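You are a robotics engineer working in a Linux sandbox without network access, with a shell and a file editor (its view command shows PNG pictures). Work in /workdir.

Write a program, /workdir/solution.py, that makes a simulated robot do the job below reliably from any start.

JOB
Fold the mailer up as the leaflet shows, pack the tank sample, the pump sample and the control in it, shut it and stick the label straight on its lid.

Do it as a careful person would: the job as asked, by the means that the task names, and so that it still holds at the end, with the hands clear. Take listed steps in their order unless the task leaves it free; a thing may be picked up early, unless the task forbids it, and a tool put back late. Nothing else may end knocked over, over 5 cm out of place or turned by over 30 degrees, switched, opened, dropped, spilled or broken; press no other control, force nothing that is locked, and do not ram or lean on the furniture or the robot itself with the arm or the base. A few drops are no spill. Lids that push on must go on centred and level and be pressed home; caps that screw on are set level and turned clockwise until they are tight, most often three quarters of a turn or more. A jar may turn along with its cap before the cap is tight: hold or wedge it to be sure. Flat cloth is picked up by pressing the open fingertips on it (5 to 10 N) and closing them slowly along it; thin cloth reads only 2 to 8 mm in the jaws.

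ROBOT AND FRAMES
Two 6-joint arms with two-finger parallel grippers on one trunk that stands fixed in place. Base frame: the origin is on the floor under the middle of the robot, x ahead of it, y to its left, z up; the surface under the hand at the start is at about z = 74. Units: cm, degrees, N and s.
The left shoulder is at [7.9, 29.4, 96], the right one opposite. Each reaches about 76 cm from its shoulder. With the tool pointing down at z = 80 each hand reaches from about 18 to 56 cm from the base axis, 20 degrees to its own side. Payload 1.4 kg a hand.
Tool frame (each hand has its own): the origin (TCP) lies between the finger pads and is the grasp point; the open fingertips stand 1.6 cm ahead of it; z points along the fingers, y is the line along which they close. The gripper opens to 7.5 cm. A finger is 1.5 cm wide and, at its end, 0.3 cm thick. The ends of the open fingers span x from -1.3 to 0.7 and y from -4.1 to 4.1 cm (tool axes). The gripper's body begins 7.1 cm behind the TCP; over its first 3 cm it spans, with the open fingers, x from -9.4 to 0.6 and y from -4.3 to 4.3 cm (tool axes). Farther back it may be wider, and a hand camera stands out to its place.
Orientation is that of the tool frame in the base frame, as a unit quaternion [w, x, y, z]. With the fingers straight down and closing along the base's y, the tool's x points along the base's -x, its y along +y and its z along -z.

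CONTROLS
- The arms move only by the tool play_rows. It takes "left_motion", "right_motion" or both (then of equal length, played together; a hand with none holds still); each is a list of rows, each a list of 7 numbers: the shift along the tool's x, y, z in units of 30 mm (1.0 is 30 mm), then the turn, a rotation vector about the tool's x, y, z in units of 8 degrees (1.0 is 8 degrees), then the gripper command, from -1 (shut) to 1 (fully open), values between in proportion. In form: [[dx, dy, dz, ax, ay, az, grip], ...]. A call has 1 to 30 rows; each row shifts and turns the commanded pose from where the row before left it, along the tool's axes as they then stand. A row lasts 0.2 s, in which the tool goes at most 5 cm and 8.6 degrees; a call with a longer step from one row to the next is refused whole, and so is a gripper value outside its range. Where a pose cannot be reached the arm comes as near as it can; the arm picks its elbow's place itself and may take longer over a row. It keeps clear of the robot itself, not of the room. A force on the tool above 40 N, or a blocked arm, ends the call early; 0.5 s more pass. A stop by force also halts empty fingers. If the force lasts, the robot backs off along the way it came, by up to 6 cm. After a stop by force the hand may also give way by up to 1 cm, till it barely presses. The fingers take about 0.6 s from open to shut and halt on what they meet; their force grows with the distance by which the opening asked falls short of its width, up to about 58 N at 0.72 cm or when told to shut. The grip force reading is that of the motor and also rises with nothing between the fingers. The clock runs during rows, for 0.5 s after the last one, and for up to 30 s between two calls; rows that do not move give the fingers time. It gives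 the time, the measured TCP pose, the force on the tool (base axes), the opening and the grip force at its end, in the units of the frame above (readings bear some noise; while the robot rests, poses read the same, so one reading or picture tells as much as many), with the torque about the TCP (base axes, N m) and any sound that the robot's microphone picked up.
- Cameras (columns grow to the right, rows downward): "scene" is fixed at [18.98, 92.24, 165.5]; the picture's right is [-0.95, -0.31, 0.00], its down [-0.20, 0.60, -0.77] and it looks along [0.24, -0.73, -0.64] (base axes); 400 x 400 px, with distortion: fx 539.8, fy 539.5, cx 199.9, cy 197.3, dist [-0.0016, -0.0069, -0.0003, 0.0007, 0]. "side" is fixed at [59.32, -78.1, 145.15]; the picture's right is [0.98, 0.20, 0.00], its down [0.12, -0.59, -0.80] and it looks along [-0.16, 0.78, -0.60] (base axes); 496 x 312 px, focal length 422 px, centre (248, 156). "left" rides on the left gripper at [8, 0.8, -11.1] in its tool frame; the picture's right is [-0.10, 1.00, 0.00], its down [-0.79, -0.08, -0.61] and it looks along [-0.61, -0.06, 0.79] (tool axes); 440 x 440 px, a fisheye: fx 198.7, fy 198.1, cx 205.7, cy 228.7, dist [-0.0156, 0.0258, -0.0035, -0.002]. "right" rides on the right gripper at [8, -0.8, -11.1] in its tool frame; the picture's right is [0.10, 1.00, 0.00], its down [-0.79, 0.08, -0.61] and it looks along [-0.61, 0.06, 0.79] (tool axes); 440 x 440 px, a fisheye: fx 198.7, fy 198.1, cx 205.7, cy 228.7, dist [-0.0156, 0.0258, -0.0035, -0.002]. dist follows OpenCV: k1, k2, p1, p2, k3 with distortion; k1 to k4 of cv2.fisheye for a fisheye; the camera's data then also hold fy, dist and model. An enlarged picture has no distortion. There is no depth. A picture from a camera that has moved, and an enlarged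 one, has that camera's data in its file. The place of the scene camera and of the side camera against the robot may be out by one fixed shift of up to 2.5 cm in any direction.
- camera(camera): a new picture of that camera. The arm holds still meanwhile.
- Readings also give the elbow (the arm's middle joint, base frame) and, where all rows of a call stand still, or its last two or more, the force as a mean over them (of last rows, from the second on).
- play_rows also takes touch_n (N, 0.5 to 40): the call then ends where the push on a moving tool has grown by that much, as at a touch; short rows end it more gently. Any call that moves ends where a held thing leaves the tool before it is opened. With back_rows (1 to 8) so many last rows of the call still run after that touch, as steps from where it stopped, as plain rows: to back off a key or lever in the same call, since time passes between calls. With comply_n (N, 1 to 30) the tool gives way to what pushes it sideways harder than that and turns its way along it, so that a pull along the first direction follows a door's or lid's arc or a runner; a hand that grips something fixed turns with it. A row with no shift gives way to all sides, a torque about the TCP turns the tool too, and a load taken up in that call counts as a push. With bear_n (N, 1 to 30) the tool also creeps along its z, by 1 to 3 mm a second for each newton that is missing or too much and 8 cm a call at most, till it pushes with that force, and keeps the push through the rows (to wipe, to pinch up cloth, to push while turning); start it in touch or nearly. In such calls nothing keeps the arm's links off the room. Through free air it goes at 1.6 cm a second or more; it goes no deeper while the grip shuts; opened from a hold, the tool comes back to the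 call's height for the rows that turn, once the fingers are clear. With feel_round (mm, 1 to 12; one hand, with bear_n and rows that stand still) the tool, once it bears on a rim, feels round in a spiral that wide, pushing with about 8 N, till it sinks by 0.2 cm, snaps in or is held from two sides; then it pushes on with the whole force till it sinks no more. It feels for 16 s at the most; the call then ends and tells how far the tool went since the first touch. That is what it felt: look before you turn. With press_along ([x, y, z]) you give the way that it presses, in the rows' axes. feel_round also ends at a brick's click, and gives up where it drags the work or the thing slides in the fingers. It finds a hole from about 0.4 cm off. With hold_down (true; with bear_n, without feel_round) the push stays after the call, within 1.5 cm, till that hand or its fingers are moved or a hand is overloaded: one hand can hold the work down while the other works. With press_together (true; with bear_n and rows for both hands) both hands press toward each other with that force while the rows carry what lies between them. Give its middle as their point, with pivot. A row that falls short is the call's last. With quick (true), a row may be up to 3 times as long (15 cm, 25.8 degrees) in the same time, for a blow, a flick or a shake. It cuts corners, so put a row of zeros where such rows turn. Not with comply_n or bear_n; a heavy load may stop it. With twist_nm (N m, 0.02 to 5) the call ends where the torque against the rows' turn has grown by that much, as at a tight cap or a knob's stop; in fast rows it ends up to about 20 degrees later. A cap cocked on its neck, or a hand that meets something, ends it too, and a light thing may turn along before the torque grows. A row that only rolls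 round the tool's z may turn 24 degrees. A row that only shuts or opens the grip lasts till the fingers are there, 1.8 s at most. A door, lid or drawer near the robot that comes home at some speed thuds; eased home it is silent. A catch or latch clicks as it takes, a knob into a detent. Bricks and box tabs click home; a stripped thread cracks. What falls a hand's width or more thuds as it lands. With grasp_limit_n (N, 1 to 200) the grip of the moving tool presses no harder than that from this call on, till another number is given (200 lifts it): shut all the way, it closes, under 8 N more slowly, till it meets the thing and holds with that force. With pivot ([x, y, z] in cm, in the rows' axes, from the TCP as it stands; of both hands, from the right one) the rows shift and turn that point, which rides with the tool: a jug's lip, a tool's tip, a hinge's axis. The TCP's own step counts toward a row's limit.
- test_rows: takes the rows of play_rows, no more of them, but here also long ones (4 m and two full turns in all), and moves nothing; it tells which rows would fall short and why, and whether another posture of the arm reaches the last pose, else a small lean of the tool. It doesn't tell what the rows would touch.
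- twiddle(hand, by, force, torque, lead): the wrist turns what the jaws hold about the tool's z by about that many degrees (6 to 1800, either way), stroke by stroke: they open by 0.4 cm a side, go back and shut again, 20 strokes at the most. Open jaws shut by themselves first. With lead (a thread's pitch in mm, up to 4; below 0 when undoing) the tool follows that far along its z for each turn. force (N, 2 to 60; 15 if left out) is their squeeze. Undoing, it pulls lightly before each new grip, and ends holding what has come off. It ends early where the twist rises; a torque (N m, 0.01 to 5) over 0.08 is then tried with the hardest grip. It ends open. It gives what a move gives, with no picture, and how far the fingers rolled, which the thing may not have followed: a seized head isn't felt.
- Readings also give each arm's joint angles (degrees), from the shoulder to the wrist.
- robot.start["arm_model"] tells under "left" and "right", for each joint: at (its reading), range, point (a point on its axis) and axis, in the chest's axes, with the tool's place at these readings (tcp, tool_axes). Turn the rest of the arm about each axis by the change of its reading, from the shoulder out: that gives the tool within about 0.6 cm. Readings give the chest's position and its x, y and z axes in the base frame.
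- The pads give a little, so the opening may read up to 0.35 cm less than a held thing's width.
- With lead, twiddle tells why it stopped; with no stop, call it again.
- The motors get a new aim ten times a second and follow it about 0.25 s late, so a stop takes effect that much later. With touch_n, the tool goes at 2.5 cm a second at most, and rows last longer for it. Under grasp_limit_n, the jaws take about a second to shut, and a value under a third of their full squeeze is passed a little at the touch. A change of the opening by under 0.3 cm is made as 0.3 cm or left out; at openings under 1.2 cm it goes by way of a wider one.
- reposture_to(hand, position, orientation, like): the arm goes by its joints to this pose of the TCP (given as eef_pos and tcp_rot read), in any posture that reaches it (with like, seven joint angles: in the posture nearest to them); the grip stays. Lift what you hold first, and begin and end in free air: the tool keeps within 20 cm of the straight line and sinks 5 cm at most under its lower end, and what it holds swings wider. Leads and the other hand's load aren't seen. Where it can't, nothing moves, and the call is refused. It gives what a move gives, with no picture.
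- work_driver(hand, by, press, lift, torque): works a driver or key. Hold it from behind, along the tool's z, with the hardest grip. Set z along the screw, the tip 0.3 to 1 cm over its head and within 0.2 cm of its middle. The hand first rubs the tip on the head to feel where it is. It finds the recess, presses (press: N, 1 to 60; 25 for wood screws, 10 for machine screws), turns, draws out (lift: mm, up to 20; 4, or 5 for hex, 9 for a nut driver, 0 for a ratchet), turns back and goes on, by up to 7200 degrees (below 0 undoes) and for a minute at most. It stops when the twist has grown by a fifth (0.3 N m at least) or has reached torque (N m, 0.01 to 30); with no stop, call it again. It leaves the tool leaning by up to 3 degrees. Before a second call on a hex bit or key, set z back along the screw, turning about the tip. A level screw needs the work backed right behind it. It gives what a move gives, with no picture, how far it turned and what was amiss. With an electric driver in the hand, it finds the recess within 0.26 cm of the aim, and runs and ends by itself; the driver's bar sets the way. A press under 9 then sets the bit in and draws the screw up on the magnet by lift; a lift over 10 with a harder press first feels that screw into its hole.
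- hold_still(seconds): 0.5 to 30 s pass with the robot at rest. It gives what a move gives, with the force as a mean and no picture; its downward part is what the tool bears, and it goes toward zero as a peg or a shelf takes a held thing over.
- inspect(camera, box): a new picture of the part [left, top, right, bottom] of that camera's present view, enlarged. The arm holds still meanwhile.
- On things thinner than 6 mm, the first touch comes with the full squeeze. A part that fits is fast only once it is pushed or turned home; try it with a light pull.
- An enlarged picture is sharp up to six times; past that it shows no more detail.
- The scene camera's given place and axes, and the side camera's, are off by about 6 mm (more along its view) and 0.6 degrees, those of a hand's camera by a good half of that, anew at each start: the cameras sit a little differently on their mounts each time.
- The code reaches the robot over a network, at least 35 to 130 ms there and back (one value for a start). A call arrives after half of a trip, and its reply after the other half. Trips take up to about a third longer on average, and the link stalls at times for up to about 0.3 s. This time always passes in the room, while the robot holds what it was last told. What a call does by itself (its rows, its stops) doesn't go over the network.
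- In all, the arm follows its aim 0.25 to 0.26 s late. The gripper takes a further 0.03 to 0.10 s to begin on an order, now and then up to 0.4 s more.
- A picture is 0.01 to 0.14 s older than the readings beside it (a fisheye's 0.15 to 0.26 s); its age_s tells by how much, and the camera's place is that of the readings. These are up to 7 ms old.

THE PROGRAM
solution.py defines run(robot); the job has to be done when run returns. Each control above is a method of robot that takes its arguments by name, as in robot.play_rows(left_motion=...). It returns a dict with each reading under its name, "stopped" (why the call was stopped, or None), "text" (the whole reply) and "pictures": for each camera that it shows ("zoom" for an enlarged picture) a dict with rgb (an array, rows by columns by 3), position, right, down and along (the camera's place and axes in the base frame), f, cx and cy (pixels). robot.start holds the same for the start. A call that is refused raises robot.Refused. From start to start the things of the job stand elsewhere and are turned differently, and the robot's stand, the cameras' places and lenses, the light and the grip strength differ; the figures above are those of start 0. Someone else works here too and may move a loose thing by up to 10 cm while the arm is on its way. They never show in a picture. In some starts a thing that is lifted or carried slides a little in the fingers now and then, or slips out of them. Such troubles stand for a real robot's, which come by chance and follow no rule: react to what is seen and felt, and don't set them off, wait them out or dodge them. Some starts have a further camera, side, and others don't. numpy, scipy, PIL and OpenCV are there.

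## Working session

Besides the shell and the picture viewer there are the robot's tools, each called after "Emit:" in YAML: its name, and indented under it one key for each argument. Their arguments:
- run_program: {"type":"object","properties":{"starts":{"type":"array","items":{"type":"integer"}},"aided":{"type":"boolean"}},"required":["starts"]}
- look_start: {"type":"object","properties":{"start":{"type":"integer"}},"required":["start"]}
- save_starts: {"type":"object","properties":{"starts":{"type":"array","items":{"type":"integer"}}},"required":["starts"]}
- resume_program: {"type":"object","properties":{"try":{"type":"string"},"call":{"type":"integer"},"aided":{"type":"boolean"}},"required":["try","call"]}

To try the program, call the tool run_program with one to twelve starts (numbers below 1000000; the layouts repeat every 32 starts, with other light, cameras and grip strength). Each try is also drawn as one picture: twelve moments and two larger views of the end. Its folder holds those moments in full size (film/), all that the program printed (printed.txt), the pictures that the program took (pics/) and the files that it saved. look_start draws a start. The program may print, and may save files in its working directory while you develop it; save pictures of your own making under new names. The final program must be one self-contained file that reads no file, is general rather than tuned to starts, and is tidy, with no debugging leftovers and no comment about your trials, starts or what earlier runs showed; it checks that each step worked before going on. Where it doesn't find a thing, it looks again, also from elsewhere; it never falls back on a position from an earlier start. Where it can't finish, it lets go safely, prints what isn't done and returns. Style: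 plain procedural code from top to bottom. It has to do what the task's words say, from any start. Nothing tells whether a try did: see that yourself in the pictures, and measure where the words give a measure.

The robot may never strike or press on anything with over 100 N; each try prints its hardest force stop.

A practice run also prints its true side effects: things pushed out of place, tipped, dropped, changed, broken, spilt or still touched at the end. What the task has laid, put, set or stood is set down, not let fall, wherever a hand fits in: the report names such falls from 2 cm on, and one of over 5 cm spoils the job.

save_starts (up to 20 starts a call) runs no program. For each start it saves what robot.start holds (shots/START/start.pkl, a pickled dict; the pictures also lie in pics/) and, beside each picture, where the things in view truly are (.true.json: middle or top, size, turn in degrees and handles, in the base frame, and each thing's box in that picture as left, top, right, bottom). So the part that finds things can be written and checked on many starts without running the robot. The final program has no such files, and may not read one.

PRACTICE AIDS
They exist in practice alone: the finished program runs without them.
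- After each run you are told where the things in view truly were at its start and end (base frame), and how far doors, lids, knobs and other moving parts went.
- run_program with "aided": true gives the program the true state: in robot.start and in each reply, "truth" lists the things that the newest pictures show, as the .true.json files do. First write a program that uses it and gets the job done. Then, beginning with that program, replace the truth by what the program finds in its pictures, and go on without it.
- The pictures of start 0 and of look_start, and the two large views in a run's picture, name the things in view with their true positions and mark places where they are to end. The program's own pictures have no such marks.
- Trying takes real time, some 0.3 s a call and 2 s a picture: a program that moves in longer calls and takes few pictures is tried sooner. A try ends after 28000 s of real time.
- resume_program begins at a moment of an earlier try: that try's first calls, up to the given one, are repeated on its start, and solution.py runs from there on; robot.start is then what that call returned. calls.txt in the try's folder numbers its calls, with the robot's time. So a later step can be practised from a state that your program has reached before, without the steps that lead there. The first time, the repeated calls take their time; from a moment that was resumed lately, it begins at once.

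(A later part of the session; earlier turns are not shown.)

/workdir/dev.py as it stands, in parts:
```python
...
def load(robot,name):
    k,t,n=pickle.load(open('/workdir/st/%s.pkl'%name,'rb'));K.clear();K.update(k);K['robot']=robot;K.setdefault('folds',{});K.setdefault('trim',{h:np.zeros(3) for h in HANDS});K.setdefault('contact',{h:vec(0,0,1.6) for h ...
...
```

```bash
cd /workdir; cat dev.py; cat solution.py
```

```text
# development helpers: loads the src files into this namespace
import glob,pickle,time,json,os
for _f in sorted(glob.glob('/workdir/src/*.py')): exec(compile(open(_f).read(),_f,'exec'))
np.set_printoptions(precision=2,suppress=True,linewidth=180)
TRUTH={};N=[0]
_call=call
def call(name,**a):
    r=_call(name,**a);N[0]+=1
    for t in r.get('truth',[]) or []: TRUTH[t['name']]=dict(t,n=N[0])
    if 'text' in r and name not in('camera','inspect'):
        ex=[l for l in r['text'].split('\n') if not (l.split(':')[0] in ('t','chest position','chest axes') or l.startswith(('left_','right_')) or 'joints allow' in l or l.startswith('stops so far'))]
        if ex: print('   !',N[0],' | '.join(ex)[:260])
    return r
def save(name):
    pickle.dump(({k:v for k,v in K.items() if k!='robot'},TRUTH,N[0]),open('/workdir/st/%s.pkl'%name,'wb'));print('saved',name,'at call',N[0])
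def load(robot,name):
    k,t,n=pickle.load(open('/workdir/st/%s.pkl'%name,'rb'));K.clear();K.update(k);K['robot']=robot;K.setdefault('folds',{});K.setdefault('trim',{h:np.zeros(3) for h in HANDS});K.setdefault('contact',{h:vec(0,0,1.6) for h in HANDS});K.setdefault('push',{h:np.zeros(3) for h in HANDS});K['push']={h:np.r_[v,np.zeros(3)][:6] for h,v in K['push'].items()};TRUTH.update(t);N[0]=n
def truth_pose():
    t=TRUTH['mailer'];return vec(*t['centre'][:2],t['yaw'])
def angles():
    t=TRUTH['mailer'];last=max(x['n'] for x in TRUTH.values())
    print('   T#%d'%N[0],t['centre'],t['yaw'],t['tilt'],' '.join('%s%s=%.0f'%('' if x['n']==last else '~',x['name'][7:].replace('right ','R').replace('left ','L').replace(' wall','').replace(' ',''),x['now']) for x in TRUTH.values() if 'now' in x and abs(x['now'])>0.9))
def show(tag,h,tip=(0,0,1.6)):
    p,R=where(h);g,G=K['goal'][h];o,M=frame_of(K['pose'])
    print('#%d %s %s t=%.0f tip=%s lag=%s/%.1f F=%s w=%.2f'%(N[0],tag,h,K['last']['t'],M.T@(p+R@vec(*tip)-o),M.T@(p-g),angle_between(R,G),M.T@K['last'][h+'_wrist_force'],width(h)))
def loadpic(f):
    f=f.replace('.png','').replace('.json',''); c=json.load(open(f+'.json'))
    c['rgb']=cv2.imread(f+'.png')[:,:,::-1].copy(); return c
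def zoom(c,P,size):
    k=K['fixviews'][c]; u=project(k,np.asarray(P,float))[0]; s=size/2*k['f'][0]/np.linalg.norm(P-k['p']);H,W=k['rgb'].shape[:2]
    return call('inspect',camera=c,box=[int(max(0,u[0]-s)),int(max(0,u[1]-s)),int(min(W,u[0]+s)),int(min(H,u[1]+s))])['pictures']['zoom']
def tsync(c='scene',size=45):
    """pose from the truth (dev only), through a zoom of a fixed camera"""
    zoom(c,place(0,3,4),size)
    K['pose']=truth_pose()+K['toff'];angles()
def tip(h,f=0):
    p,R=where(h);o,M=frame_of(K['pose']);return M.T@(p+R@vec(0,f*width(h)/2,1.6)-o)
def sh(t,h,f=0):
    p,R=where(h);g,G=K['goal'][h];o,M=frame_of(K['pose'])
    print('#%d %s %s tip=%s lag=%s/%.1f F=%s w=%.2f/%.0fN'%(N[0],t,h[0],tip(h,f),M.T@(p-g),angle_between(R,G),np.round(M.T@K['last'][h+'_wrist_force']),width(h),K['last'][h+'_gripper_force']))

TN={'front':'front wall','back':'back wall','lid':'lid','tuck':'tuck flap'}
for _s in ('left','right'):
    TN.update({_s+' front ear':_s+' front ear',_s+' back ear':_s+' back ear',_s+' outer':_s+' outer wall',_s+' top':_s+' wall top',_s+' inner':_s+' inner wall',_s+' wing':_s+' lid wing'})
def tfold():
    for k,v in TN.items():
        if 'mailer '+v in TRUTH: K['folds'][k]=TRUTH['mailer '+v]['now']
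def ts(show=True):
    """pose and folds from the newest truth"""
    t=TRUTH['mailer'];K['pose']=truth_pose()+K['toff'];tfold()
    if show: angles()
_tsync=tsync
def tsync(c='scene',size=45):
    _tsync(c,size);tfold()
# gripper as points in the tool frame
def _hull(V,n=7):
    V=np.array(V,float);out=[V]
    for i in range(len(V)):
        for j in range(i): out.append(V[i]+(V[j]-V[i])*np.linspace(0,1,2+int(np.linalg.norm(V[j]-V[i])/0.6))[1:-1,None])
    return np.vstack(out)
_F=np.vstack([_hull([(0.65,0,1.6),(-0.55,0,1.6),(0.65,0.2,1.6),(-0.55,0.2,1.6),(0.65,0.73,-1.25),(0.65,0,-1.25),(-3,0,-1.25),(-3,0.4,-1.25)]),
    _hull([(0.65,0.73,-1.25),(0.65,0,-1.25),(-3,0,-1.25),(-3,0.4,-1.25),(0.7,2.6,-5.6),(0.7,0,-7),(0.7,2.6,-7),(-8,0,-7),(-8,1.0,-7)])])
_B=_hull([(x,y,z) for x in(-9.4,0.6) for y in(-4.4,4.4) for z in(-7.1,-10)])
_W=np.array([(-4.4+3.2*cos(a),3.2*sin(a),z) for a in range(0,360,20) for z in np.arange(-10,-25,-0.8)])
_C=np.vstack([vec(8,0,-11.4)+1.5*np.array([unit(v) for v in np.random.default_rng(0).normal(size=(60,3))]),_hull([(8,0,-11.4),(-1.5,0,-14.5)])])
def grip_points(stop):
    p,R,w=stop
    return {k:p+v@R.T for k,v in dict(fp=_F+(0,w/2,0),fm=(_F+(0,w/2,0))*(1,-1,1),body=_B,wrist=_W,cam=_C).items()}
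def clear(stop,folds=None,base=None,limit=0.6):
    """which parts come nearer than limit to which panels"""
    out=[]
    for k,P in grip_points(stop).items():
        d=P[:,2].min()-TABLE
        if d<limit: out.append('%s-table %.1f'%(k,d))
        for n in PANELS:
            o,M=panel_frame(n,folds,base);Q=(P-o)@M;poly=np.array(PANELS[n][3],float)
            e=np.roll(poly,-1,0)-poly;nn=np.column_stack([e[:,1],-e[:,0]])/np.linalg.norm(e,axis=1)[:,None]
            if ((poly.mean(0)-poly)*nn).sum(1).max()>0: nn=-nn
            d2=(Q[:,:2]@nn.T-(poly*nn).sum(1)).max(1);dz=np.abs(Q[:,2])-0.15
            d=np.hypot(np.maximum(d2,0),np.maximum(dz,0)).min()
            if d<limit: out.append('%s-%s %.1f'%(k,n,d))
    return out
def tryrows(paths):
    """test_rows on stops; returns the text"""
    a={}
    for h,st in paths.items():
        p,R,q=K['command'][h];rows=[]
        for s in st:
            b,B,q,_=reading_for(h,s[0],s[1],q)
            rows.append([*(R.T@(b-p)/3).tolist(),*(np.degrees(rotvec(R.T@B))/8).tolist(),float((s[2] if s[2] is not None else 7.5)/7.5*2-1)]);p,R=b,B
        a[h+'_motion']=rows
    try: return _call('test_rows',**a)['text']
    except K['robot'].Refused as e: return 'refused '+str(e)
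def arm_points(h,p,R,w=1.0):
    """sample points of the arm (nominal), with part index"""
    foot=K['arm'][h]['point'][0]
    q0=np.radians([-SIDE[h]*np.degrees(np.arctan2(p[1]-foot[1],p[0]-foot[0])),35,100,30,90,0])
    a,A,q,miss=reading_for(h,p,R,q0);_,_,P,X=forward(h,q)
    L=lambda u,v,n:u+(v-u)*np.linspace(0,1,n)[:,None]
    T=lambda *v:a+A@vec(*v)
    parts=[L(P[2],P[3],8),L(P[3],P[4],3),L(P[4],P[5],3),L(T(-4.4,0,-13),T(-4.4,0,-10),2),
      np.array([T(x,y,-8.6) for x in(-8,-4.4,-0.8) for y in(-3,0,3)]),np.array([T(-1.2,s*(w/2+0.7),-4) for s in(1,-1)]+[T(-4.5,s*(w/2+0.4),-5) for s in(1,-1)]),
      np.array([T(0,s*w/2,0.6) for s in(1,-1)]),L(T(8,0.8*SIDE[h],-11.3),T(2,0,-13),3)]
    return np.vstack(parts),np.concatenate([[i]*len(x) for i,x in enumerate(parts)]),miss,q
_RAD=np.array([4.2,2.9,4.5,4.6,0,0,0,0.7])
def apart(a,b):
    """(planner's margin, true gap between the grippers) for a left and a right stop"""
    A,ia,_,_=arm_points('left',*a[:2]);B,ib,_,_=arm_points('right',*b[:2])
    from scipy.spatial import cKDTree
    P=np.vstack(list(grip_points(a).values()));Q=np.vstack(list(grip_points(b).values()))
    return round((np.linalg.norm(A[:,None]-B[None],axis=2)-_RAD[ia][:,None]-_RAD[ib][None]).min(),1),round(cKDTree(P).query(Q)[0].min(),1)
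def trunk(h,s):
    P,i,_,_=arm_points(h,*s[:2]);return round((np.linalg.norm(np.maximum(np.abs(P-vec(0,0,74))-vec(17.7,70,11),0),axis=1)-_RAD[i])[i>=1].min(),1)
def joints(h,s): return np.round(np.degrees(arm_points(h,*s[:2])[3]))

def st(t='',pic=True,size=44,c='scene',at=None):
    if pic: zoom(c,place(0,2,6) if at is None else at,size)
    angles()
    print('   ',t,*['%s lag=%s/%.1f w=%.2f push=%s'%(h[0],np.round(-lag(h)[:3],1),np.degrees(np.linalg.norm(lag(h)[3:])),width(h),np.round(K['push'][h],1)) for h in HANDS if np.abs(K['push'][h]).max()>0 or np.linalg.norm(lag(h)[:3])>0.4 or width(h)<7])
def lerp(a,b,n): return [tuple(np.array(a)+(np.array(b)-np.array(a))*k/n) for k in range(1,n+1)]
np.set_printoptions(precision=2,suppress=True,linewidth=180,formatter={'float':lambda x:'%g'%round(x+0.0,2)})
def armclear(h,s,folds=None,base=None):
    """least distance from the forearm's and wrist's axes to the panels"""
    P,i,_,_=arm_points(h,*s[:2]);P=P[i<=2];best=(99,'')
    for n in PANELS:
        o,M=panel_frame(n,folds,base);Q=(P-o)@M;poly=np.array(PANELS[n][3],float)
        d=np.hypot(np.linalg.norm(np.maximum(np.maximum(poly.min(0)-Q[:,:2],Q[:,:2]-poly.max(0)),0),axis=1),Q[:,2]).min()
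        best=min(best,(round(float(d),1),n))
    return best
_POLY={}
for _n in PANELS:
    _p=np.array(PANELS[_n][3],float);_e=np.roll(_p,-1,0)-_p;_nn=np.column_stack([_e[:,1],-_e[:,0]])/np.linalg.norm(_e,axis=1)[:,None]
    if ((_p.mean(0)-_p)*_nn).sum(1).max()>0: _nn=-_nn
    _POLY[_n]=(_nn,(_p*_nn).sum(1))
def pdist(P,n,folds=None,base=None):
    o,M=panel_frame(n,folds,base);Q=(P-o)@M;nn,c=_POLY[n]
    return np.hypot(np.maximum((Q[:,:2]@nn.T-c).max(1),0),np.maximum(np.abs(Q[:,2])-0.15,0))
def gaps(stop,folds=None,base=None,tipzone=1.8,skip=()):
    """least distances (without the fingertips): to panels, with the name, and the lowest point's height"""
    P=np.vstack(list(grip_points(stop).values()));P=P[(P-stop[0])@stop[1][:,2]<1.6-tipzone]
    d=min((round(float(pdist(P,n,folds,base).min()),1),n) for n in PANELS if n not in skip)
    Q=P[(P-stop[0])@stop[1][:,2]<-4]
    return d,round(float(Q[:,2].min()-TABLE),1)
def lean_tool(hand,out,front,spin_,base=None):
    axes=frame_of(K['pose'])[1] if base is None else base[1];s=ACROSS[hand]
    R=tool((-s*sin(out)*cos(front),sin(front),-cos(out)*cos(front)),(0,-1,0))
    return axes@R@spin(UP,s*spin_)

def refit(*cams):
    for c in cams:
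        if c in HANDS: look(c)
        else: zoom(c,place(0,2,6),44)
    ts()
import sys; sys.path.insert(0,'/workdir')
from dev import *
def run(robot):
    load(robot,'preclick');h='left';ts()
    def s(t): look(h);sh(t,h);angles();print('     ',K['last'].get('sound'),[k for k in K['last'] if not k.startswith(('left_','right_'))] if t=='start' else '')
    s('start')
    p,R,_=side_stop(h,0,90,180,3.0,2.8,0)
    follow(h,[(p,R,1.6)],push=0,speed=0.5,rest=1);s('aligned')
    for lim in(8,14):
        follow(h,[(p,R,0)],grasp_limit_n=lim,rest=2,push=0);s('shut%d'%lim)
        for f in(12,24):
            follow(h,[(p-1.0*UP,R,0)],push=-f*UP,speed=0.3,rest=3);s('down%d'%f)
        follow(h,[(p-0.5*UP,R,0)],push=-3*UP);follow(h,[(p-0.5*UP,R,1.5),(p,R,1.5)],rest=2,push=0,speed=0.5);s('loose')
    set_jaws(h,2.5);s('open')
```

```bash
cd /workdir; cat src/b_cam.py src/c_survey.py; tail -50 runs/074*/printed.txt; ls runs/074*/ runs/074*/pics
```

```text
# ---------------------------------------------------------------- cameras

def view_of(picture):
    """A picture with its camera as a place and a matrix of the axes right, down and along."""
    u, _, v = np.linalg.svd(np.column_stack([picture['right'], picture['down'], picture['along']]))
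    return dict(rgb=picture['rgb'], p=np.array(picture['position'], float), R=u @ v,
                f=vec(picture['f'], picture.get('fy', picture['f'])), c=vec(picture['cx'], picture['cy']) - 0.5,
                fisheye=picture['dist'] if picture.get('model') == 'fisheye' else None)


def project(view, points):
    X = (np.atleast_2d(points) - view['p']) @ view['R']
    if view['fisheye'] is None:
        return X[:, :2] / np.maximum(X[:, 2:], 1e-3) * view['f'] + view['c']
    k = view['fisheye']
    r = np.hypot(X[:, 0], X[:, 1]) + 1e-9
    t = np.minimum(np.arctan2(r, X[:, 2]), 1.45)
    s = t * t
    return X[:, :2] * (t * (1 + s * (k[0] + s * (k[1] + s * (k[2] + s * k[3])))) / r)[:, None] * view['f'] + view['c']


def rays(view, pixels):
    m = (np.atleast_2d(pixels) - view['c']) / view['f']
    r = np.linalg.norm(m, axis=1) + 1e-9
    t = np.arctan(r)
    if view['fisheye'] is not None:
        k, t = view['fisheye'], r
        for _ in range(5):
            s = np.minimum(t * t, 2.1)
            t = r / (1 + s * (k[0] + s * (k[1] + s * (k[2] + s * k[3]))))
    return np.column_stack([m * (np.sin(t) / r)[:, None], np.cos(t)]) @ view['R'].T


def on_level(view, pixels, z):
    d = rays(view, pixels)
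    return view['p'] + d * ((z - view['p'][2]) / np.minimum(d[:, 2], -1e-3))[:, None]


def in_picture(view, pixels):
    h, w = view['rgb'].shape[:2]
    inside = (pixels[:, 0] > 3) & (pixels[:, 0] < w - 4) & (pixels[:, 1] > 3) & (pixels[:, 1] < h - 4)
    if view['fisheye'] is not None:
        inside &= np.linalg.norm((pixels - view['c']) / view['f'], axis=1) < 1.07
    return inside


def nudged(view, x):
    """The view with its camera shifted by x[:3] and turned by x[3:]."""
    return dict(view, p=view['p'] + x[:3], R=turn(x[3:]) @ view['R'])


def hand_view(hand, picture):
    """A hand camera's picture with the readings and the camera's given place in the tool frame."""
    view = view_of(picture)
    p, R, q = reading(hand)
    view.update(hand=hand, reading=(p, R, q), width=width(hand), mount=(R.T @ (view['p'] - p), R.T @ view['R']))
    return placed(view)


def placed(view, error=None):
    """A hand camera's view, put where the calibration says that the camera is."""
    e = K['error'][view['hand']] if error is None else error
    p, R = true_pose(view['hand'], *view['reading'], e)
    return dict(view, p=p + R @ (view['mount'][0] + e[18:21]), R=R @ turn(e[21:24]) @ view['mount'][1], tool=(p, R))


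def look(camera):
    picture = call('camera', camera=camera)['pictures'][camera]
    if camera in HANDS:
        return hand_view(camera, picture)
    return nudged(view_of(picture), K['fixed'].get(camera, np.zeros(6)))


def blueness(rgb):
    f = rgb.astype(np.float32)
    return cv2.GaussianBlur(f[..., 2] - f[..., 0], (0, 0), 0.6)


def sample(image, pixels):
    return map_coordinates(image, [pixels[..., 1], pixels[..., 0]], order=1, mode='nearest')


def find_steps(image, pixels, normals, reach):
    """The strongest fall of the image along each normal: its place, its height and the value before it."""
    s = np.arange(-reach - 3, reach + 3.01, 0.5)
    profile = sample(image, pixels[:, None] + s[None, :, None] * normals[:, None])
    fall, s = (profile[:, :-4] - profile[:, 4:])[:, 4:-4], s[6:-6]
    k = np.clip(np.argmax(fall * (1 - 0.3 * (s / reach) ** 2), 1), 1, len(s) - 2)
    i = np.arange(len(pixels))
    a, b, c = fall[i, k - 1], fall[i, k], fall[i, k + 1]
    offset = s[k] + 0.25 * np.clip((a - c) / np.minimum(a - 2 * b + c, -1e-3), -1, 1)
    return pixels + offset[:, None] * normals, b, profile[i, k + 1]


def picture_normals(view, points, tangents, outward):
    """Pixels of edge points and the edges' normals in the picture, toward the side of `outward`."""
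    u = project(view, points)
    t = project(view, points + 0.05 * tangents) - u
    n = np.column_stack([t[:, 1], -t[:, 0]]) / (np.linalg.norm(t, axis=1)[:, None] + 1e-9)
    return u, n * np.where(((project(view, points + 0.05 * outward) - u) * n).sum(1) < 0, -1, 1)[:, None]


# ---------------------------------------------------------------- the flat blank and calibration

# Half of the blank's outline, in runs, in the mailer's frame: x across, y toward the lid.
OUTLINE = [[(1.0, -10.87), (8.53, -10.87)],
           [(8.53, -10.7), (10.67, -10.53), (13.2, -9.07), (13.2, -5.78)],
           [(13.4, -5.25), (14.69, -5.25)], [(14.69, -4.85), (20.88, -4.53), (20.88, -1.0)],
           [(20.88, 1.0), (20.88, 4.53), (14.69, 4.85)], [(14.69, 5.25), (13.4, 5.25)],
           [(13.2, 5.78), (13.2, 9.07), (10.67, 10.53), (9.2, 10.65)],
           [(8.9, 11.45), (9.95, 12.1), (11.0, 13.1), (11.9, 14.25), (12.6, 15.35), (12.6, 18.41), (7.77, 20.2)],
           [(7.27, 20.9), (7.27, 23.7), (7.1, 24.55), (6.62, 25.28), (5.9, 25.76), (5.07, 25.93), (0.0, 25.93)]]
CARD = 0.3


def blank_edges():
    points, normals = [], []
    for run_ in OUTLINE:
        for a, b in zip(np.array(run_[:-1]), np.array(run_[1:])):
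            length = np.linalg.norm(b - a)
            d, count = (b - a) / length, max(1, int((length - 0.4) / 0.5))
            for f in (np.arange(count) + 0.5) / count:
                p = a + d * (0.2 + f * (length - 0.4))
                points += [(s * p[0], p[1], CARD) for s in (1, -1)]
                normals += [(s * d[1], -d[0], 0) for s in (1, -1)]
    return np.array(points), np.array(normals)


def frame_of(pose):
    """Origin and axes of something that lies on the table at (x, y, degrees)."""
    return vec(pose[0], pose[1], TABLE), spin(UP, pose[2])


def fit_camera_to_blank(view, pose, reaches):
    """Move the camera till the blank's outline fits: the view, the fit's weight matrix and the edge points used."""
    origin, axes = frame_of(pose)
    points, normals = blank_edges()
    points, normals = origin + points @ axes.T, normals @ axes.T
    blue, bright = blueness(view['rgb']), view['rgb'].max(2).astype(np.float32)
    x = np.zeros(6)
    for reach in reaches:
        u, n = picture_normals(nudged(view, x), points, np.cross(normals, UP), normals)
        found, fall, before = find_steps(blue, u, n, reach)
        good = (fall > np.maximum(10, 0.3 * before)) & (before > 15) & in_picture(view, found)
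        good &= sample(bright, found + 3 * n) > 0.5 * sample(bright, found - 2.5 * n)
        fit = least_squares(lambda x: np.r_[((project(nudged(view, x), points[good]) - found[good]) * n[good]).sum(1),
                                            x[:3] / 4, x[3:] / 0.2], x, loss='cauchy', f_scale=max(0.4, reach / 5))
        x = fit.x
    count = int((np.abs(fit.fun[:-6]) < 0.7).sum())
    return nudged(view, x), fit.jac.T @ fit.jac / 0.6 ** 2, count if count > 0.8 * good.sum() else 0


# A finger's outline as its own camera sees it, from the pad's plane outward.
FINGER = np.array([[0.7, 2.6, -5.6], [0.62, 0.73, -1.25], [0.62, 0.2, 1.55], [0.62, 0, 1.6], [-0.55, 0, 1.6], [-2.9, 0, -1.2]])
FINGER_BIAS = vec(0, 0.07, 0.13)


def fingertip_shift(views):
    """By how much the camera's given place is off, judged at the open fingertips in several pictures."""
    points, tangents, outward = [], [], []
    for a, b, parts, side in ((0, 1, np.linspace(0.3, 0.9, 8), 1), (1, 2, np.linspace(0.15, 0.85, 8), 1),
                              (3, 4, np.linspace(0.35, 0.75, 3), -1), (4, 5, np.linspace(0.15, 0.9, 8), -1)):
        for f in parts:
            for s in (1, -1):
                points.append((FINGER[a] + (FINGER[b] - FINGER[a]) * f + vec(0, views[0]['width'] / 2, 0)) * (1, s, 1))
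                tangents.append(unit(FINGER[b] - FINGER[a]) * (1, s, 1))
                outward.append(vec(0, s * side, 0))
    points, tangents, outward = np.array(points), np.array(tangents), np.array(outward)
    view = dict(views[0], p=views[0]['mount'][0], R=views[0]['mount'][1])
    dark = -cv2.GaussianBlur(np.mean([v['rgb'].max(2) for v in views], 0).astype(np.float32), (0, 0), 0.6)
    x = np.zeros(6)
    for reach in (9, 6, 3, 2):
        u, n = picture_normals(nudged(view, x), points, tangents, outward)
        found, fall, _ = find_steps(dark, u, n, reach)
        good = fall > 10
        fit = least_squares(lambda x: np.r_[((project(nudged(view, x), points[good]) - found[good]) * n[good]).sum(1),
                                            x[:3] * 0.7, x[3:] * 50], x, loss='cauchy', f_scale=max(0.4, reach / 4))
        x = fit.x
    if (np.abs(fit.fun[:-6]) < 0.6).sum() < 0.6 * len(points):
        return None
    return x[:3] + cross(x[3:], vec(0, 0, 1.6) - view['p']) - FINGER_BIAS


def sight_blank(view, reaches):
    """Keep where a hand camera stands against the flat blank, for the calibration."""
    fitted, weight, count = fit_camera_to_blank(view, K['pose'], reaches)
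    if count < 70:
        return False
    origin, axes = frame_of(K['pose'])
    spread = np.linalg.inv(weight) + np.diag([0.08 ** 2] * 3 + [0.0025 ** 2] * 3)
    K['sights'].append(dict(view=dict(view, rgb=None), p=axes.T @ (fitted['p'] - origin), R=axes.T @ fitted['R'],
                            weight=np.linalg.cholesky(np.linalg.inv(spread)).T, lie=K['lie']))
    return True


def calibrate():
    """Fit both arms' errors and each lie of the blank to all sightings."""
    lies = sorted({s['lie'] for s in K['sights']})
    K['lies'][K['lie']] = K['pose']
    x = np.r_[np.concatenate([(K['error'][hand] - ERROR_MEAN) / ERROR_SPREAD for hand in HANDS]),
              np.concatenate([K['lies'][lie] for lie in lies])]

    def sight_misfit(x, sight):
        k, j = 24 * HANDS.index(sight['view']['hand']), 48 + 3 * lies.index(sight['lie'])
        view = placed(sight['view'], ERROR_MEAN + ERROR_SPREAD * x[k:k + 24])
        origin, axes = frame_of(x[j:j + 3])
        return sight['weight'] @ np.r_[origin + axes @ sight['p'] - view['p'], rotvec(axes @ sight['R'] @ view['R'].T)]

    for _ in range(3):
        rows, values = [np.eye(48, len(x))], [x[:48]]
        for k, hand in enumerate(HANDS):
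            if K['tips'].get(hand) is not None:
                lever = vec(0, 0, 1.6) - K['mount'][hand]
                row = np.zeros((3, len(x)))
                row[:, 24 * k + 18:24 * k + 24] = np.hstack([np.eye(3), np.cross(np.eye(3), lever).T]) * ERROR_SPREAD[18:]
                rows.append(row / 0.06)
                values.append((row @ x - K['tips'][hand]) / 0.06)
        for sight in K['sights']:
            k, j = 24 * HANDS.index(sight['view']['hand']), 48 + 3 * lies.index(sight['lie'])
            value, row = sight_misfit(x, sight), np.zeros((6, len(x)))
            for i in [*range(k, k + 24), *range(j, j + 3)]:
                row[:, i] = (sight_misfit(x + 1e-3 * np.eye(1, len(x), i)[0], sight) - value) / 1e-3
            sight['misfit'] = np.linalg.norm(value)
            trust = 1.0 if len(K['sights']) < 5 else min(1, (5 / max(sight['misfit'], 1e-6)) ** 0.5)
            rows.append(row * trust)
            values.append(value * trust)
        x = x - np.linalg.lstsq(np.vstack(rows), np.concatenate(values), rcond=None)[0]
    for k, hand in enumerate(HANDS):
        K['error'][hand] = ERROR_MEAN + ERROR_SPREAD * x[24 * k:24 * k + 24]
        K['goal'][hand] = true_pose(hand, *K['command'][hand])
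    for k, lie in enumerate(lies):
        K['lies'][lie] = x[48 + 3 * k:51 + 3 * k]
    K['pose'] = K['lies'][K['lie']]


# ---------------------------------------------------------------- finding the blank

def blue_score(rgb):
    """1 where a picture shows blue card, -1 where it shows something else, 0 where it is too dark to tell."""
    f = cv2.GaussianBlur(rgb.astype(np.float32), (0, 0), 0.8)
    tint = (f[..., 2] - f[..., 0]) / (f[..., 2] + f[..., 0] + 20)
    score = np.clip((tint - 0.13) / 0.06, -1, 1)
    return np.where((score < 0) & (f.max(2) < 55), 0, score).astype(np.float32)


def table_map(view, image, z=TABLE):
    """An image of a view laid onto a level plane: rows along x from 0, columns along y from -60, 0.5 cm apart."""
    x, y = np.mgrid[0:100:0.5, -60:70:0.5]
    points = np.column_stack([x.ravel(), y.ravel(), np.full(x.size, z)])
    u = project(view, points)
    seen = in_picture(view, u) & ((points - view['p']) @ view['R'][:, 2] > 0)
    return (sample(image, u) * seen).reshape(x.shape).astype(np.float32)


def search_blank(views, yaws):
    """The pose at which the blank's shape fits the blue in the views best, and the share of it that they show."""
    blue = np.clip(sum(table_map(view, blue_score(view['rgb'])) for view in views), -1, 1)
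    half = np.array([p for run_ in OUTLINE for p in run_])
    outline = np.vstack([half, half[::-1] * (-1, 1)])
    best = (-np.inf, None)
    for yaw in yaws:
        shape = np.zeros((121, 121), np.float32)
        cv2.fillPoly(shape, [np.int32(np.round((outline @ spin(UP, yaw)[:2, :2].T * 2 + 60)[:, ::-1]))], 1)
        scores = cv2.filter2D(blue, -1, 2 * shape - cv2.dilate(shape, np.ones((9, 9))), borderType=cv2.BORDER_CONSTANT)
        i, j = np.unravel_index(np.argmax(scores), scores.shape)
        if scores[i, j] / shape.sum() > best[0]:
            best = scores[i, j] / shape.sum(), vec(i / 2, j / 2 - 60, wrap(yaw))
    return best[1], best[0]


def aimed_at_blank(view):
    """The view moved over the table till the blank shows where it is taken to lie."""
    seen, _ = search_blank([view], K['pose'][2] + np.arange(-12, 13, 3))
    (a, A), (b, B) = frame_of(seen), frame_of(K['pose'])
    return dict(view, p=b + B @ A.T @ (view['p'] - a), R=B @ A.T @ view['R'])


def within_reach(hand, p, R, room=6):
    """The place nearest to p, toward the hand's shoulder, at which the tool can stand like this."""
    toward = unit(vec(14, 30 * SIDE[hand], p[2]) - p)
    return next((p + toward * d for d in range(0, 30, 2) if slack(hand, p + toward * d, R) > room), None)


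def parking(hand):
    return vec(26, 40 * SIDE[hand], 98), tool(-UP, (-1, 0.3 * SIDE[hand], 0)), OPEN


def survey(hand):
    """Look at the flat blank from several sides, to learn where the hand truly is."""
    side, views = SIDE[hand], []
    for ahead, inward, azimuth, height in ((0.1, 0.1, 170, 17), (0.7, 0.1, 180, 12), (0.5, 0.7, 130, 12), (0, 0.9, 90, 12),
                                           (0, 0.1, 95, 13), (0.3, 0.4, 215, 12)):
        R = tool((ahead, -side * inward, -1), (cos(azimuth), side * sin(azimuth), 0))
        origin, axes = frame_of(K['pose'])
        p = within_reach(hand, origin + 3 * axes[:, 1] + vec(-3, 3 * side, height), R)
        if p is None or not move(hand, p, R, OPEN, rest=1):
            continue
        views.append(look(hand))
        K['mount'][hand] = views[0]['mount'][0]
        if sight_blank(aimed_at_blank(views[-1]), (16, 10, 6, 3, 2)):
            calibrate()
    K['tips'][hand] = fingertip_shift(views)
    calibrate()
   T#169 [43.8, -3.8, 74.2] -91.0 1 Rfrontear=96 Rwalltop=1 ~Rinner=1 front=87 Rbackear=84 ~back=74 Louter=90 Lfrontear=90 Lbackear=90 Lwalltop=57 Linner=123 ~Rlidwing=1 ~Llidwing=4
#170 start l tip=[-8.74 -0.93 1.76] lag=[-0.02 -0.34 -0.26]/3.2 F=[-8 -4 4] w=1.32/26N
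   T#170 [43.8, -3.8, 74.2] -91.0 1 Rfrontear=96 Rwalltop=1 ~Rinner=1 front=87 Rbackear=84 ~back=74 Louter=90 Lfrontear=90 Lbackear=90 Lwalltop=57 Linner=123 ~Rlidwing=1 ~Llidwing=4
      None ['stopped', 'text', 't', "left joints allow a turn about the tool's z of", 'chest position', 'chest axes', 'truth']
#172 aligned l tip=[-8.48 -0.57 2.06] lag=[0.01 -0.53 -0.87]/1.6 F=[2 1 -3] w=1.78/10N
   T#172 [43.9, -3.6, 74.3] -91.0 1 Rfrontear=96 ~Rwalltop=1 ~Rinner=1 front=86 Rbackear=84 back=75 Louter=90 Lfrontear=90 Lbackear=90 Lwalltop=46 Linner=122 ~Rlidwing=1 ~Llidwing=4
      None 
#174 shut8 l tip=[-8.48 -0.57 2.06] lag=[0.01 -0.53 -0.87]/1.6 F=[1 1 -3] w=1.78/10N
   T#174 [43.9, -3.5, 74.3] -91.0 1 Rfrontear=96 ~Rwalltop=1 ~Rinner=1 front=86 Rbackear=84 back=75 Louter=90 Lfrontear=90 Lbackear=90 Lwalltop=46 Linner=122 ~Rlidwing=1 ~Llidwing=4
      None 
#176 down12 l tip=[-8.45 -0.73 1.26] lag=[0.03 -0.69 -0.68]/1.6 F=[-2 -3 12] w=1.72/6N
   T#176 [43.9, -3.6, 74.2] -91.0 0 Rfrontear=96 ~Rwalltop=1 ~Rinner=1 front=86 Rbackear=84 back=76 Louter=90 Lfrontear=90 Lbackear=90 Lwalltop=47 Linner=122 ~Rlidwing=1 ~Llidwing=4
      None 
   ! 177 stopped in row 3 (left hand): the force on the tool passed its limit at 40 N (the readings are from after the stop); the commanded pose is now the measured one
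#178 down24 l tip=[-8.42 -0.55 0.51] lag=[0 0 0]/0.0 F=[-3 -3 2] w=1.72/8N
   T#178 [43.9, -3.6, 74.2] -90.0 0 Rfrontear=96 ~Rwalltop=1 ~Rinner=1 front=86 Rbackear=84 back=76 Louter=90 Lfrontear=90 Lbackear=90 Lwalltop=48 Linner=123 ~Rlidwing=1 ~Llidwing=4
      None 
#181 loose l tip=[-9.16 -0.91 1.35] lag=[-0.65 -0.85 -1.57]/2.7 F=[0 2 -4] w=1.72/7N
   T#181 [43.7, -2.8, 74.7] -90.0 3 Router=1 Rfrontear=96 ~Rwalltop=1 ~Rinner=1 front=88 Rbackear=84 back=77 Louter=90 Lfrontear=90 Lbackear=90 Lwalltop=48 Linner=122 ~Rlidwing=1 ~Llidwing=4
      None 
#183 shut14 l tip=[-9.29 -0.98 1.42] lag=[-0.78 -0.92 -1.5]/2.7 F=[0 0 -3] w=1.32/9N
   T#183 [43.7, -2.8, 74.8] -90.0 3 Router=1 Rfrontear=96 ~Rwalltop=1 ~Rinner=1 front=89 Rbackear=84 back=77 Louter=90 Lfrontear=90 Lbackear=90 Lwalltop=52 Linner=123 ~Rlidwing=1 ~Llidwing=4
      None 
#185 down12 l tip=[-8.81 -1.35 0.46] lag=[-0.32 -1.27 -1.45]/3.5 F=[-1 -1 10] w=1.16/8N
   T#185 [43.4, -3.4, 74.3] -90.0 1 Rfrontear=96 ~Rwalltop=1 ~Rinner=1 front=89 Rbackear=84 back=78 Louter=90 Lfrontear=90 Lbackear=90 Lwalltop=54 Linner=122 ~Rlidwing=1 ~Llidwing=4
      None 
#187 down24 l tip=[-8.93 -1.65 -0.3] lag=[-0.43 -1.53 -2.18]/5.5 F=[-3 -6 29] w=1.06/16N
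   T#187 [43.3, -3.5, 74.1] -91.0 0 Rfrontear=96 ~Rwalltop=1 ~Rinner=1 front=89 Rbackear=84 back=78 Louter=90 Lfrontear=90 Lbackear=90 Lwalltop=56 Linner=122 ~Rlidwing=1 ~Llidwing=4
      None 
#190 loose l tip=[-8.98 -0.69 1.74] lag=[-0.49 -0.65 -1.19]/2.2 F=[2 2 -4] w=1.39/2N
   T#190 [43.8, -3.1, 74.4] -90.0 1 Rfrontear=96 ~Rwalltop=1 ~Rinner=1 front=87 Rbackear=84 back=79 Louter=90 Lfrontear=90 Lbackear=90 Lwalltop=53 Linner=121 ~Rlidwing=1 ~Llidwing=4
      None 
#192 open l tip=[-8.83 -0.74 1.72] lag=[-0.33 -0.69 -1.21]/2.2 F=[1 1 -2] w=2.48/0N
   T#192 [43.8, -3.1, 74.3] -90.0 1 Router=1 Rfrontear=96 ~Rwalltop=1 ~Rinner=1 front=86 Rbackear=84 back=79 Louter=90 Lfrontear=90 Lbackear=90 Lwalltop=50 Linner=116 ~Rlidwing=1 ~Llidwing=4
      None 
runs/074_start29/:
calls.txt
film
film.png
pics
printed.txt
solution.py

runs/074_start29/pics:
211_left.json
211_left.png
212_left.json
212_left.png
214_left.json
214_left.png
216_left.json
216_left.png
218_left.json
218_left.png
220_left.json
220_left.png
223_left.json
223_left.png
225_left.json
225_left.png
227_left.json
227_left.png
229_left.json
229_left.png
233_left.json
233_left.png
235_left.json
235_left.png
```

```bash
cd /workdir; python3 -c "
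import json
d=json.load(open('shots/29/pics/000_scene.true.json'))
for t in (d if isinstance(d,list) else d.get('things',d)): print(t)
"; cat pics.sh mont.py
```

```text
{'name': 'mailer', 'centre': [39.6, -6.9, 74.1], 'size': [17.6, 10.3, 0.3], 'yaw': -90.0, 'tilt': 0, 'foot_top_z': [74.0, 74.3], 'box': [122, 221, 196, 278]}
{'name': 'tank sample', 'centre': [58.1, 24.5, 75.7], 'size': [3.6, 3.6, 3.4], 'yaw': -67.0, 'tilt': 0, 'foot_top_z': [74.0, 77.4]}
{'name': 'mailer inside', 'top': [40.0, -6.9, 74.3], 'size': [13.2, 7.6], 'yaw': -90.0}
{'name': 'pump sample', 'centre': [47.1, 17.0, 75.7], 'size': [3.6, 3.6, 3.4], 'yaw': -46.0, 'tilt': 0, 'foot_top_z': [74.0, 77.4], 'box': [139, 177, 146, 193]}
{'name': 'control', 'centre': [58.3, 9.7, 75.7], 'size': [3.6, 3.6, 3.4], 'yaw': 124.0, 'tilt': 0, 'foot_top_z': [74.0, 77.4], 'box': [190, 183, 203, 196]}
{'name': 'label', 'centre': [48.1, -35.8, 81.5], 'size': [6.0, 8.0, 0.0], 'yaw': -74.0, 'tilt': 0, 'foot_top_z': [81.5, 81.6], 'box': [234, 271, 286, 308]}
{'name': 'mailer right outer wall', 'centre': [39.6, -18.6, 74.1], 'moves': 'turns', 'axis': [-1.0, 0.0, 0.0], 'pivot': [39.6, -15.7, 74.1], 'now': -0.0, 'shut_open': [90.0, 0.0], 'box': [152, 263, 208, 295]}
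{'name': 'mailer right front ear', 'centre': [31.7, -17.6, 74.1], 'handles': [[32.1, -19.3, 74.1]], 'moves': 'turns', 'axis': [-1.0, 0.0, 0.0], 'pivot': [31.5, -15.4, 74.1], 'now': -0.0, 'shut_open': [90.0, 0.0], 'box': [127, 277, 159, 298]}
{'name': 'mailer right wall top', 'centre': [39.6, -21.9, 74.1], 'moves': 'turns', 'axis': [-1.0, 0.0, 0.0], 'pivot': [39.6, -21.5, 74.1], 'now': -0.0, 'shut_open': [90.0, 0.0], 'box': [165, 279, 207, 297]}
{'name': 'red lead', 'centre': [38.4, 56.0, 74.2], 'corners': [[29.8, 57.5, 74.2], [30.0, 54.6, 74.2], [48.3, 53.8, 74.6], [48.3, 58.2, 74.6]], 'top_z': 74.6, 'box': [86, 126, 104, 138]}
{'name': 'mailer right inner wall', 'centre': [39.6, -25.0, 74.1], 'handles': [[39.6, -27.1, 74.1]], 'moves': 'turns', 'axis': [-1.0, 0.0, 0.0], 'pivot': [39.6, -22.2, 74.1], 'now': -0.0, 'shut_open': [90.0, 0.0], 'box': [167, 280, 220, 314]}
{'name': 'white lead', 'centre': [38.4, 44.0, 74.2], 'corners': [[30.2, 45.8, 74.2], [30.2, 42.1, 74.2], [48.3, 41.8, 74.6], [48.3, 46.2, 74.6]], 'top_z': 74.6, 'box': [73, 144, 108, 161]}
{'name': 'mailer front wall', 'centre': [31.6, -6.9, 74.1], 'moves': 'turns', 'axis': [0.0, 1.0, 0.0], 'pivot': [34.5, -6.9, 74.1], 'now': 0.0, 'shut_open': [90.0, 0.0], 'box': [99, 234, 151, 286]}
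{'name': 'mailer right back ear', 'centre': [47.5, -17.6, 74.1], 'handles': [[47.1, -19.3, 74.1]], 'moves': 'turns', 'axis': [-1.0, 0.0, 0.0], 'pivot': [47.7, -15.4, 74.1], 'now': 0.0, 'shut_open': [90.0, 0.0], 'box': [196, 254, 221, 274]}
{'name': 'mailer back wall', 'centre': [47.7, -6.9, 74.1], 'moves': 'turns', 'axis': [0.0, -1.0, 0.0], 'pivot': [44.8, -6.9, 74.1], 'now': -0.0, 'shut_open': [90.0, 0.0], 'box': [163, 215, 217, 262]}
{'name': 'red plug', 'centre': [50.4, 53.8, 74.6], 'size': [1.3, 1.3, 4.6], 'yaw': -90.0, 'tilt': 90, 'foot_top_z': [74.0, 75.3], 'box': [104, 127, 118, 134]}
#!/bin/bash
# usage: pics.sh cols scale [pattern] [rundir]
d=${4:-$(ls -d runs/* | tail -1)}
python3 mont.py v/a.png $1 $2 $(ls $d/pics/*.png | grep -v 000_ | grep -E "${3:-.}")
import sys,cv2,numpy as np
def mont(files,out,cols=2,scale=1.0,label=True):
    ims=[cv2.imread(f) if isinstance(f,str) else f for f in files]
    ims=[cv2.resize(i,None,fx=scale,fy=scale,interpolation=cv2.INTER_CUBIC) for i in ims]
    h=max(i.shape[0] for i in ims);w=max(i.shape[1] for i in ims)
    rows=(len(ims)+cols-1)//cols
    M=np.zeros((rows*h,cols*w,3),np.uint8)
    for k,i in enumerate(ims):
        if label and isinstance(files[k],str):
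            i=i.copy();cv2.putText(i,'/'.join(files[k].split('/')[-3:]).replace('pics/','').replace('.png',''),(3,12),0,0.42,(0,255,255),1)
        M[(k//cols)*h:(k//cols)*h+i.shape[0],(k%cols)*w:(k%cols)*w+i.shape[1]]=i
    cv2.imwrite(out,M)
if __name__=='__main__':
    mont(sys.argv[4:],sys.argv[1],int(sys.argv[2]),float(sys.argv[3]))
```

```bash
cd /workdir; grep -n "T#" runs/073*/printed.txt | cut -c1-220; grep -h "T#" runs/06[4-9]*/printed.txt runs/070*/printed.txt | grep -i "walltop=[4-9]" | cut -c1-230 | tail -30
```

```text
1:   T#135 [39.7, -2.8, 74.1] -72.0 0 Rfrontear=96 Rwalltop=1 Rinner=1 front=86 Rbackear=84 back=59 Lfrontear=92 ~Lbackear=81 ~Lwalltop=9 Linner=1 ~Rlidwing=1 Llidwing=1
2:   T#138 [39.6, -2.8, 74.3] -72.0 2 Rfrontear=96 ~Rwalltop=1 ~Rinner=1 front=88 Rbackear=84 back=93 Lfrontear=92 Lbackear=81 Lwalltop=9 ~Linner=1 ~Rlidwing=1 Llidwing=16
4:   T#141 [39.6, -2.8, 74.2] -71.0 0 Rfrontear=96 Rwalltop=1 ~Rinner=1 front=86 Rbackear=84 ~back=83 ~Lfrontear=92 Lbackear=81 Lwalltop=9 Linner=1 ~Rlidwing=1 Llidwing=4
6:   T#145 [43.2, -3.0, 74.2] -89.0 0 Rfrontear=96 Rwalltop=1 ~Rinner=1 front=87 Rbackear=84 ~back=83 Lfrontear=92 Lbackear=81 Lwalltop=9 Linner=1 ~Rlidwing=1 ~Llidwing=4
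7:   T#149 [43.0, -3.8, 76.8] -89.0 13 Router=8 Rfrontear=96 Rwalltop=3 Rinner=2 front=87 Rbackear=84 back=75 ~Lfrontear=92 ~Lbackear=81 Lwalltop=9 Linner=1 ~Rlidwing=1 ~Llidwing=4
9:   T#154 [43.4, -3.6, 74.2] -90.0 0 Rfrontear=96 ~Rwalltop=3 ~Rinner=2 front=87 Rbackear=84 ~back=75 Louter=90 Lfrontear=92 Lbackear=89 Lwalltop=16 Linner=6 ~Rlidwing=1 Llidwing=4
11:   T#158 [43.4, -3.5, 74.2] -90.0 0 Rfrontear=96 Rwalltop=1 Rinner=1 front=87 Rbackear=84 back=74 Louter=46 ~Lfrontear=92 ~Lbackear=81 Lwalltop=9 Linner=1 ~Rlidwing=1 ~Llidwing=4
13:   T#158 [43.4, -3.5, 74.2] -90.0 0 Rfrontear=96 Rwalltop=1 Rinner=1 front=87 Rbackear=84 back=74 Louter=46 ~Lfrontear=92 ~Lbackear=81 Lwalltop=9 Linner=1 ~Rlidwing=1 ~Llidwing=4
15:   T#161 [43.4, -3.5, 74.1] -90.0 0 Rfrontear=96 ~Rwalltop=1 ~Rinner=1 front=87 Rbackear=84 ~back=74 Louter=90 Lfrontear=92 Lbackear=93 Lwalltop=41 Linner=14 ~Rlidwing=1 Llidwing=4
17:   T#163 [43.4, -3.5, 74.1] -90.0 0 Rfrontear=96 ~Rwalltop=1 ~Rinner=1 front=87 Rbackear=84 ~back=74 Louter=90 Lfrontear=94 Lbackear=98 Lwalltop=66 Linner=28 ~Rlidwing=1 Llidwing=4
19:   T#165 [43.4, -3.5, 74.1] -90.0 0 Rfrontear=96 ~Rwalltop=1 ~Rinner=1 front=87 Rbackear=84 back=74 Louter=90 Lfrontear=92 Lbackear=92 Lwalltop=58 Linner=84 ~Rlidwing=1 ~Llidwing=4
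22:   T#167 [43.5, -3.5, 74.2] -90.0 0 Rfrontear=96 ~Rwalltop=1 ~Rinner=1 front=87 Rbackear=84 back=74 Louter=89 Lfrontear=91 Lbackear=89 Lwalltop=51 Linner=108 ~Rlidwing=1 ~Llidwing=4
24:   T#169 [43.8, -3.8, 74.2] -91.0 1 Rfrontear=96 Rwalltop=1 ~Rinner=1 front=87 Rbackear=84 ~back=74 Louter=90 Lfrontear=90 Lbackear=90 Lwalltop=57 Linner=123 ~Rlidwing=1 ~Llidwing=4
27:   T#172 [43.8, -3.8, 74.3] -91.0 1 Rfrontear=96 Rwalltop=1 ~Rinner=1 front=87 Rbackear=84 ~back=74 Louter=90 Lfrontear=90 Lbackear=90 Lwalltop=56 Linner=123 ~Rlidwing=1 ~Llidwing=4
29:   T#174 [43.8, -3.7, 74.3] -91.0 1 Rfrontear=96 ~Rwalltop=1 ~Rinner=1 front=87 Rbackear=84 back=76 Louter=90 Lfrontear=90 Lbackear=90 Lwalltop=45 Linner=121 ~Rlidwing=1 ~Llidwing=4
   T#65 [40.2, -2.0, 78.3] -64.0 16 Router=3 Rwalltop=7 Rinner=6 front=65 Rbackear=1
   T#68 [40.2, -2.4, 78.0] -65.0 15 Router=3 Rwalltop=7 ~Rinner=6 front=66 ~Rbackear=1 Lbackear=-1
```

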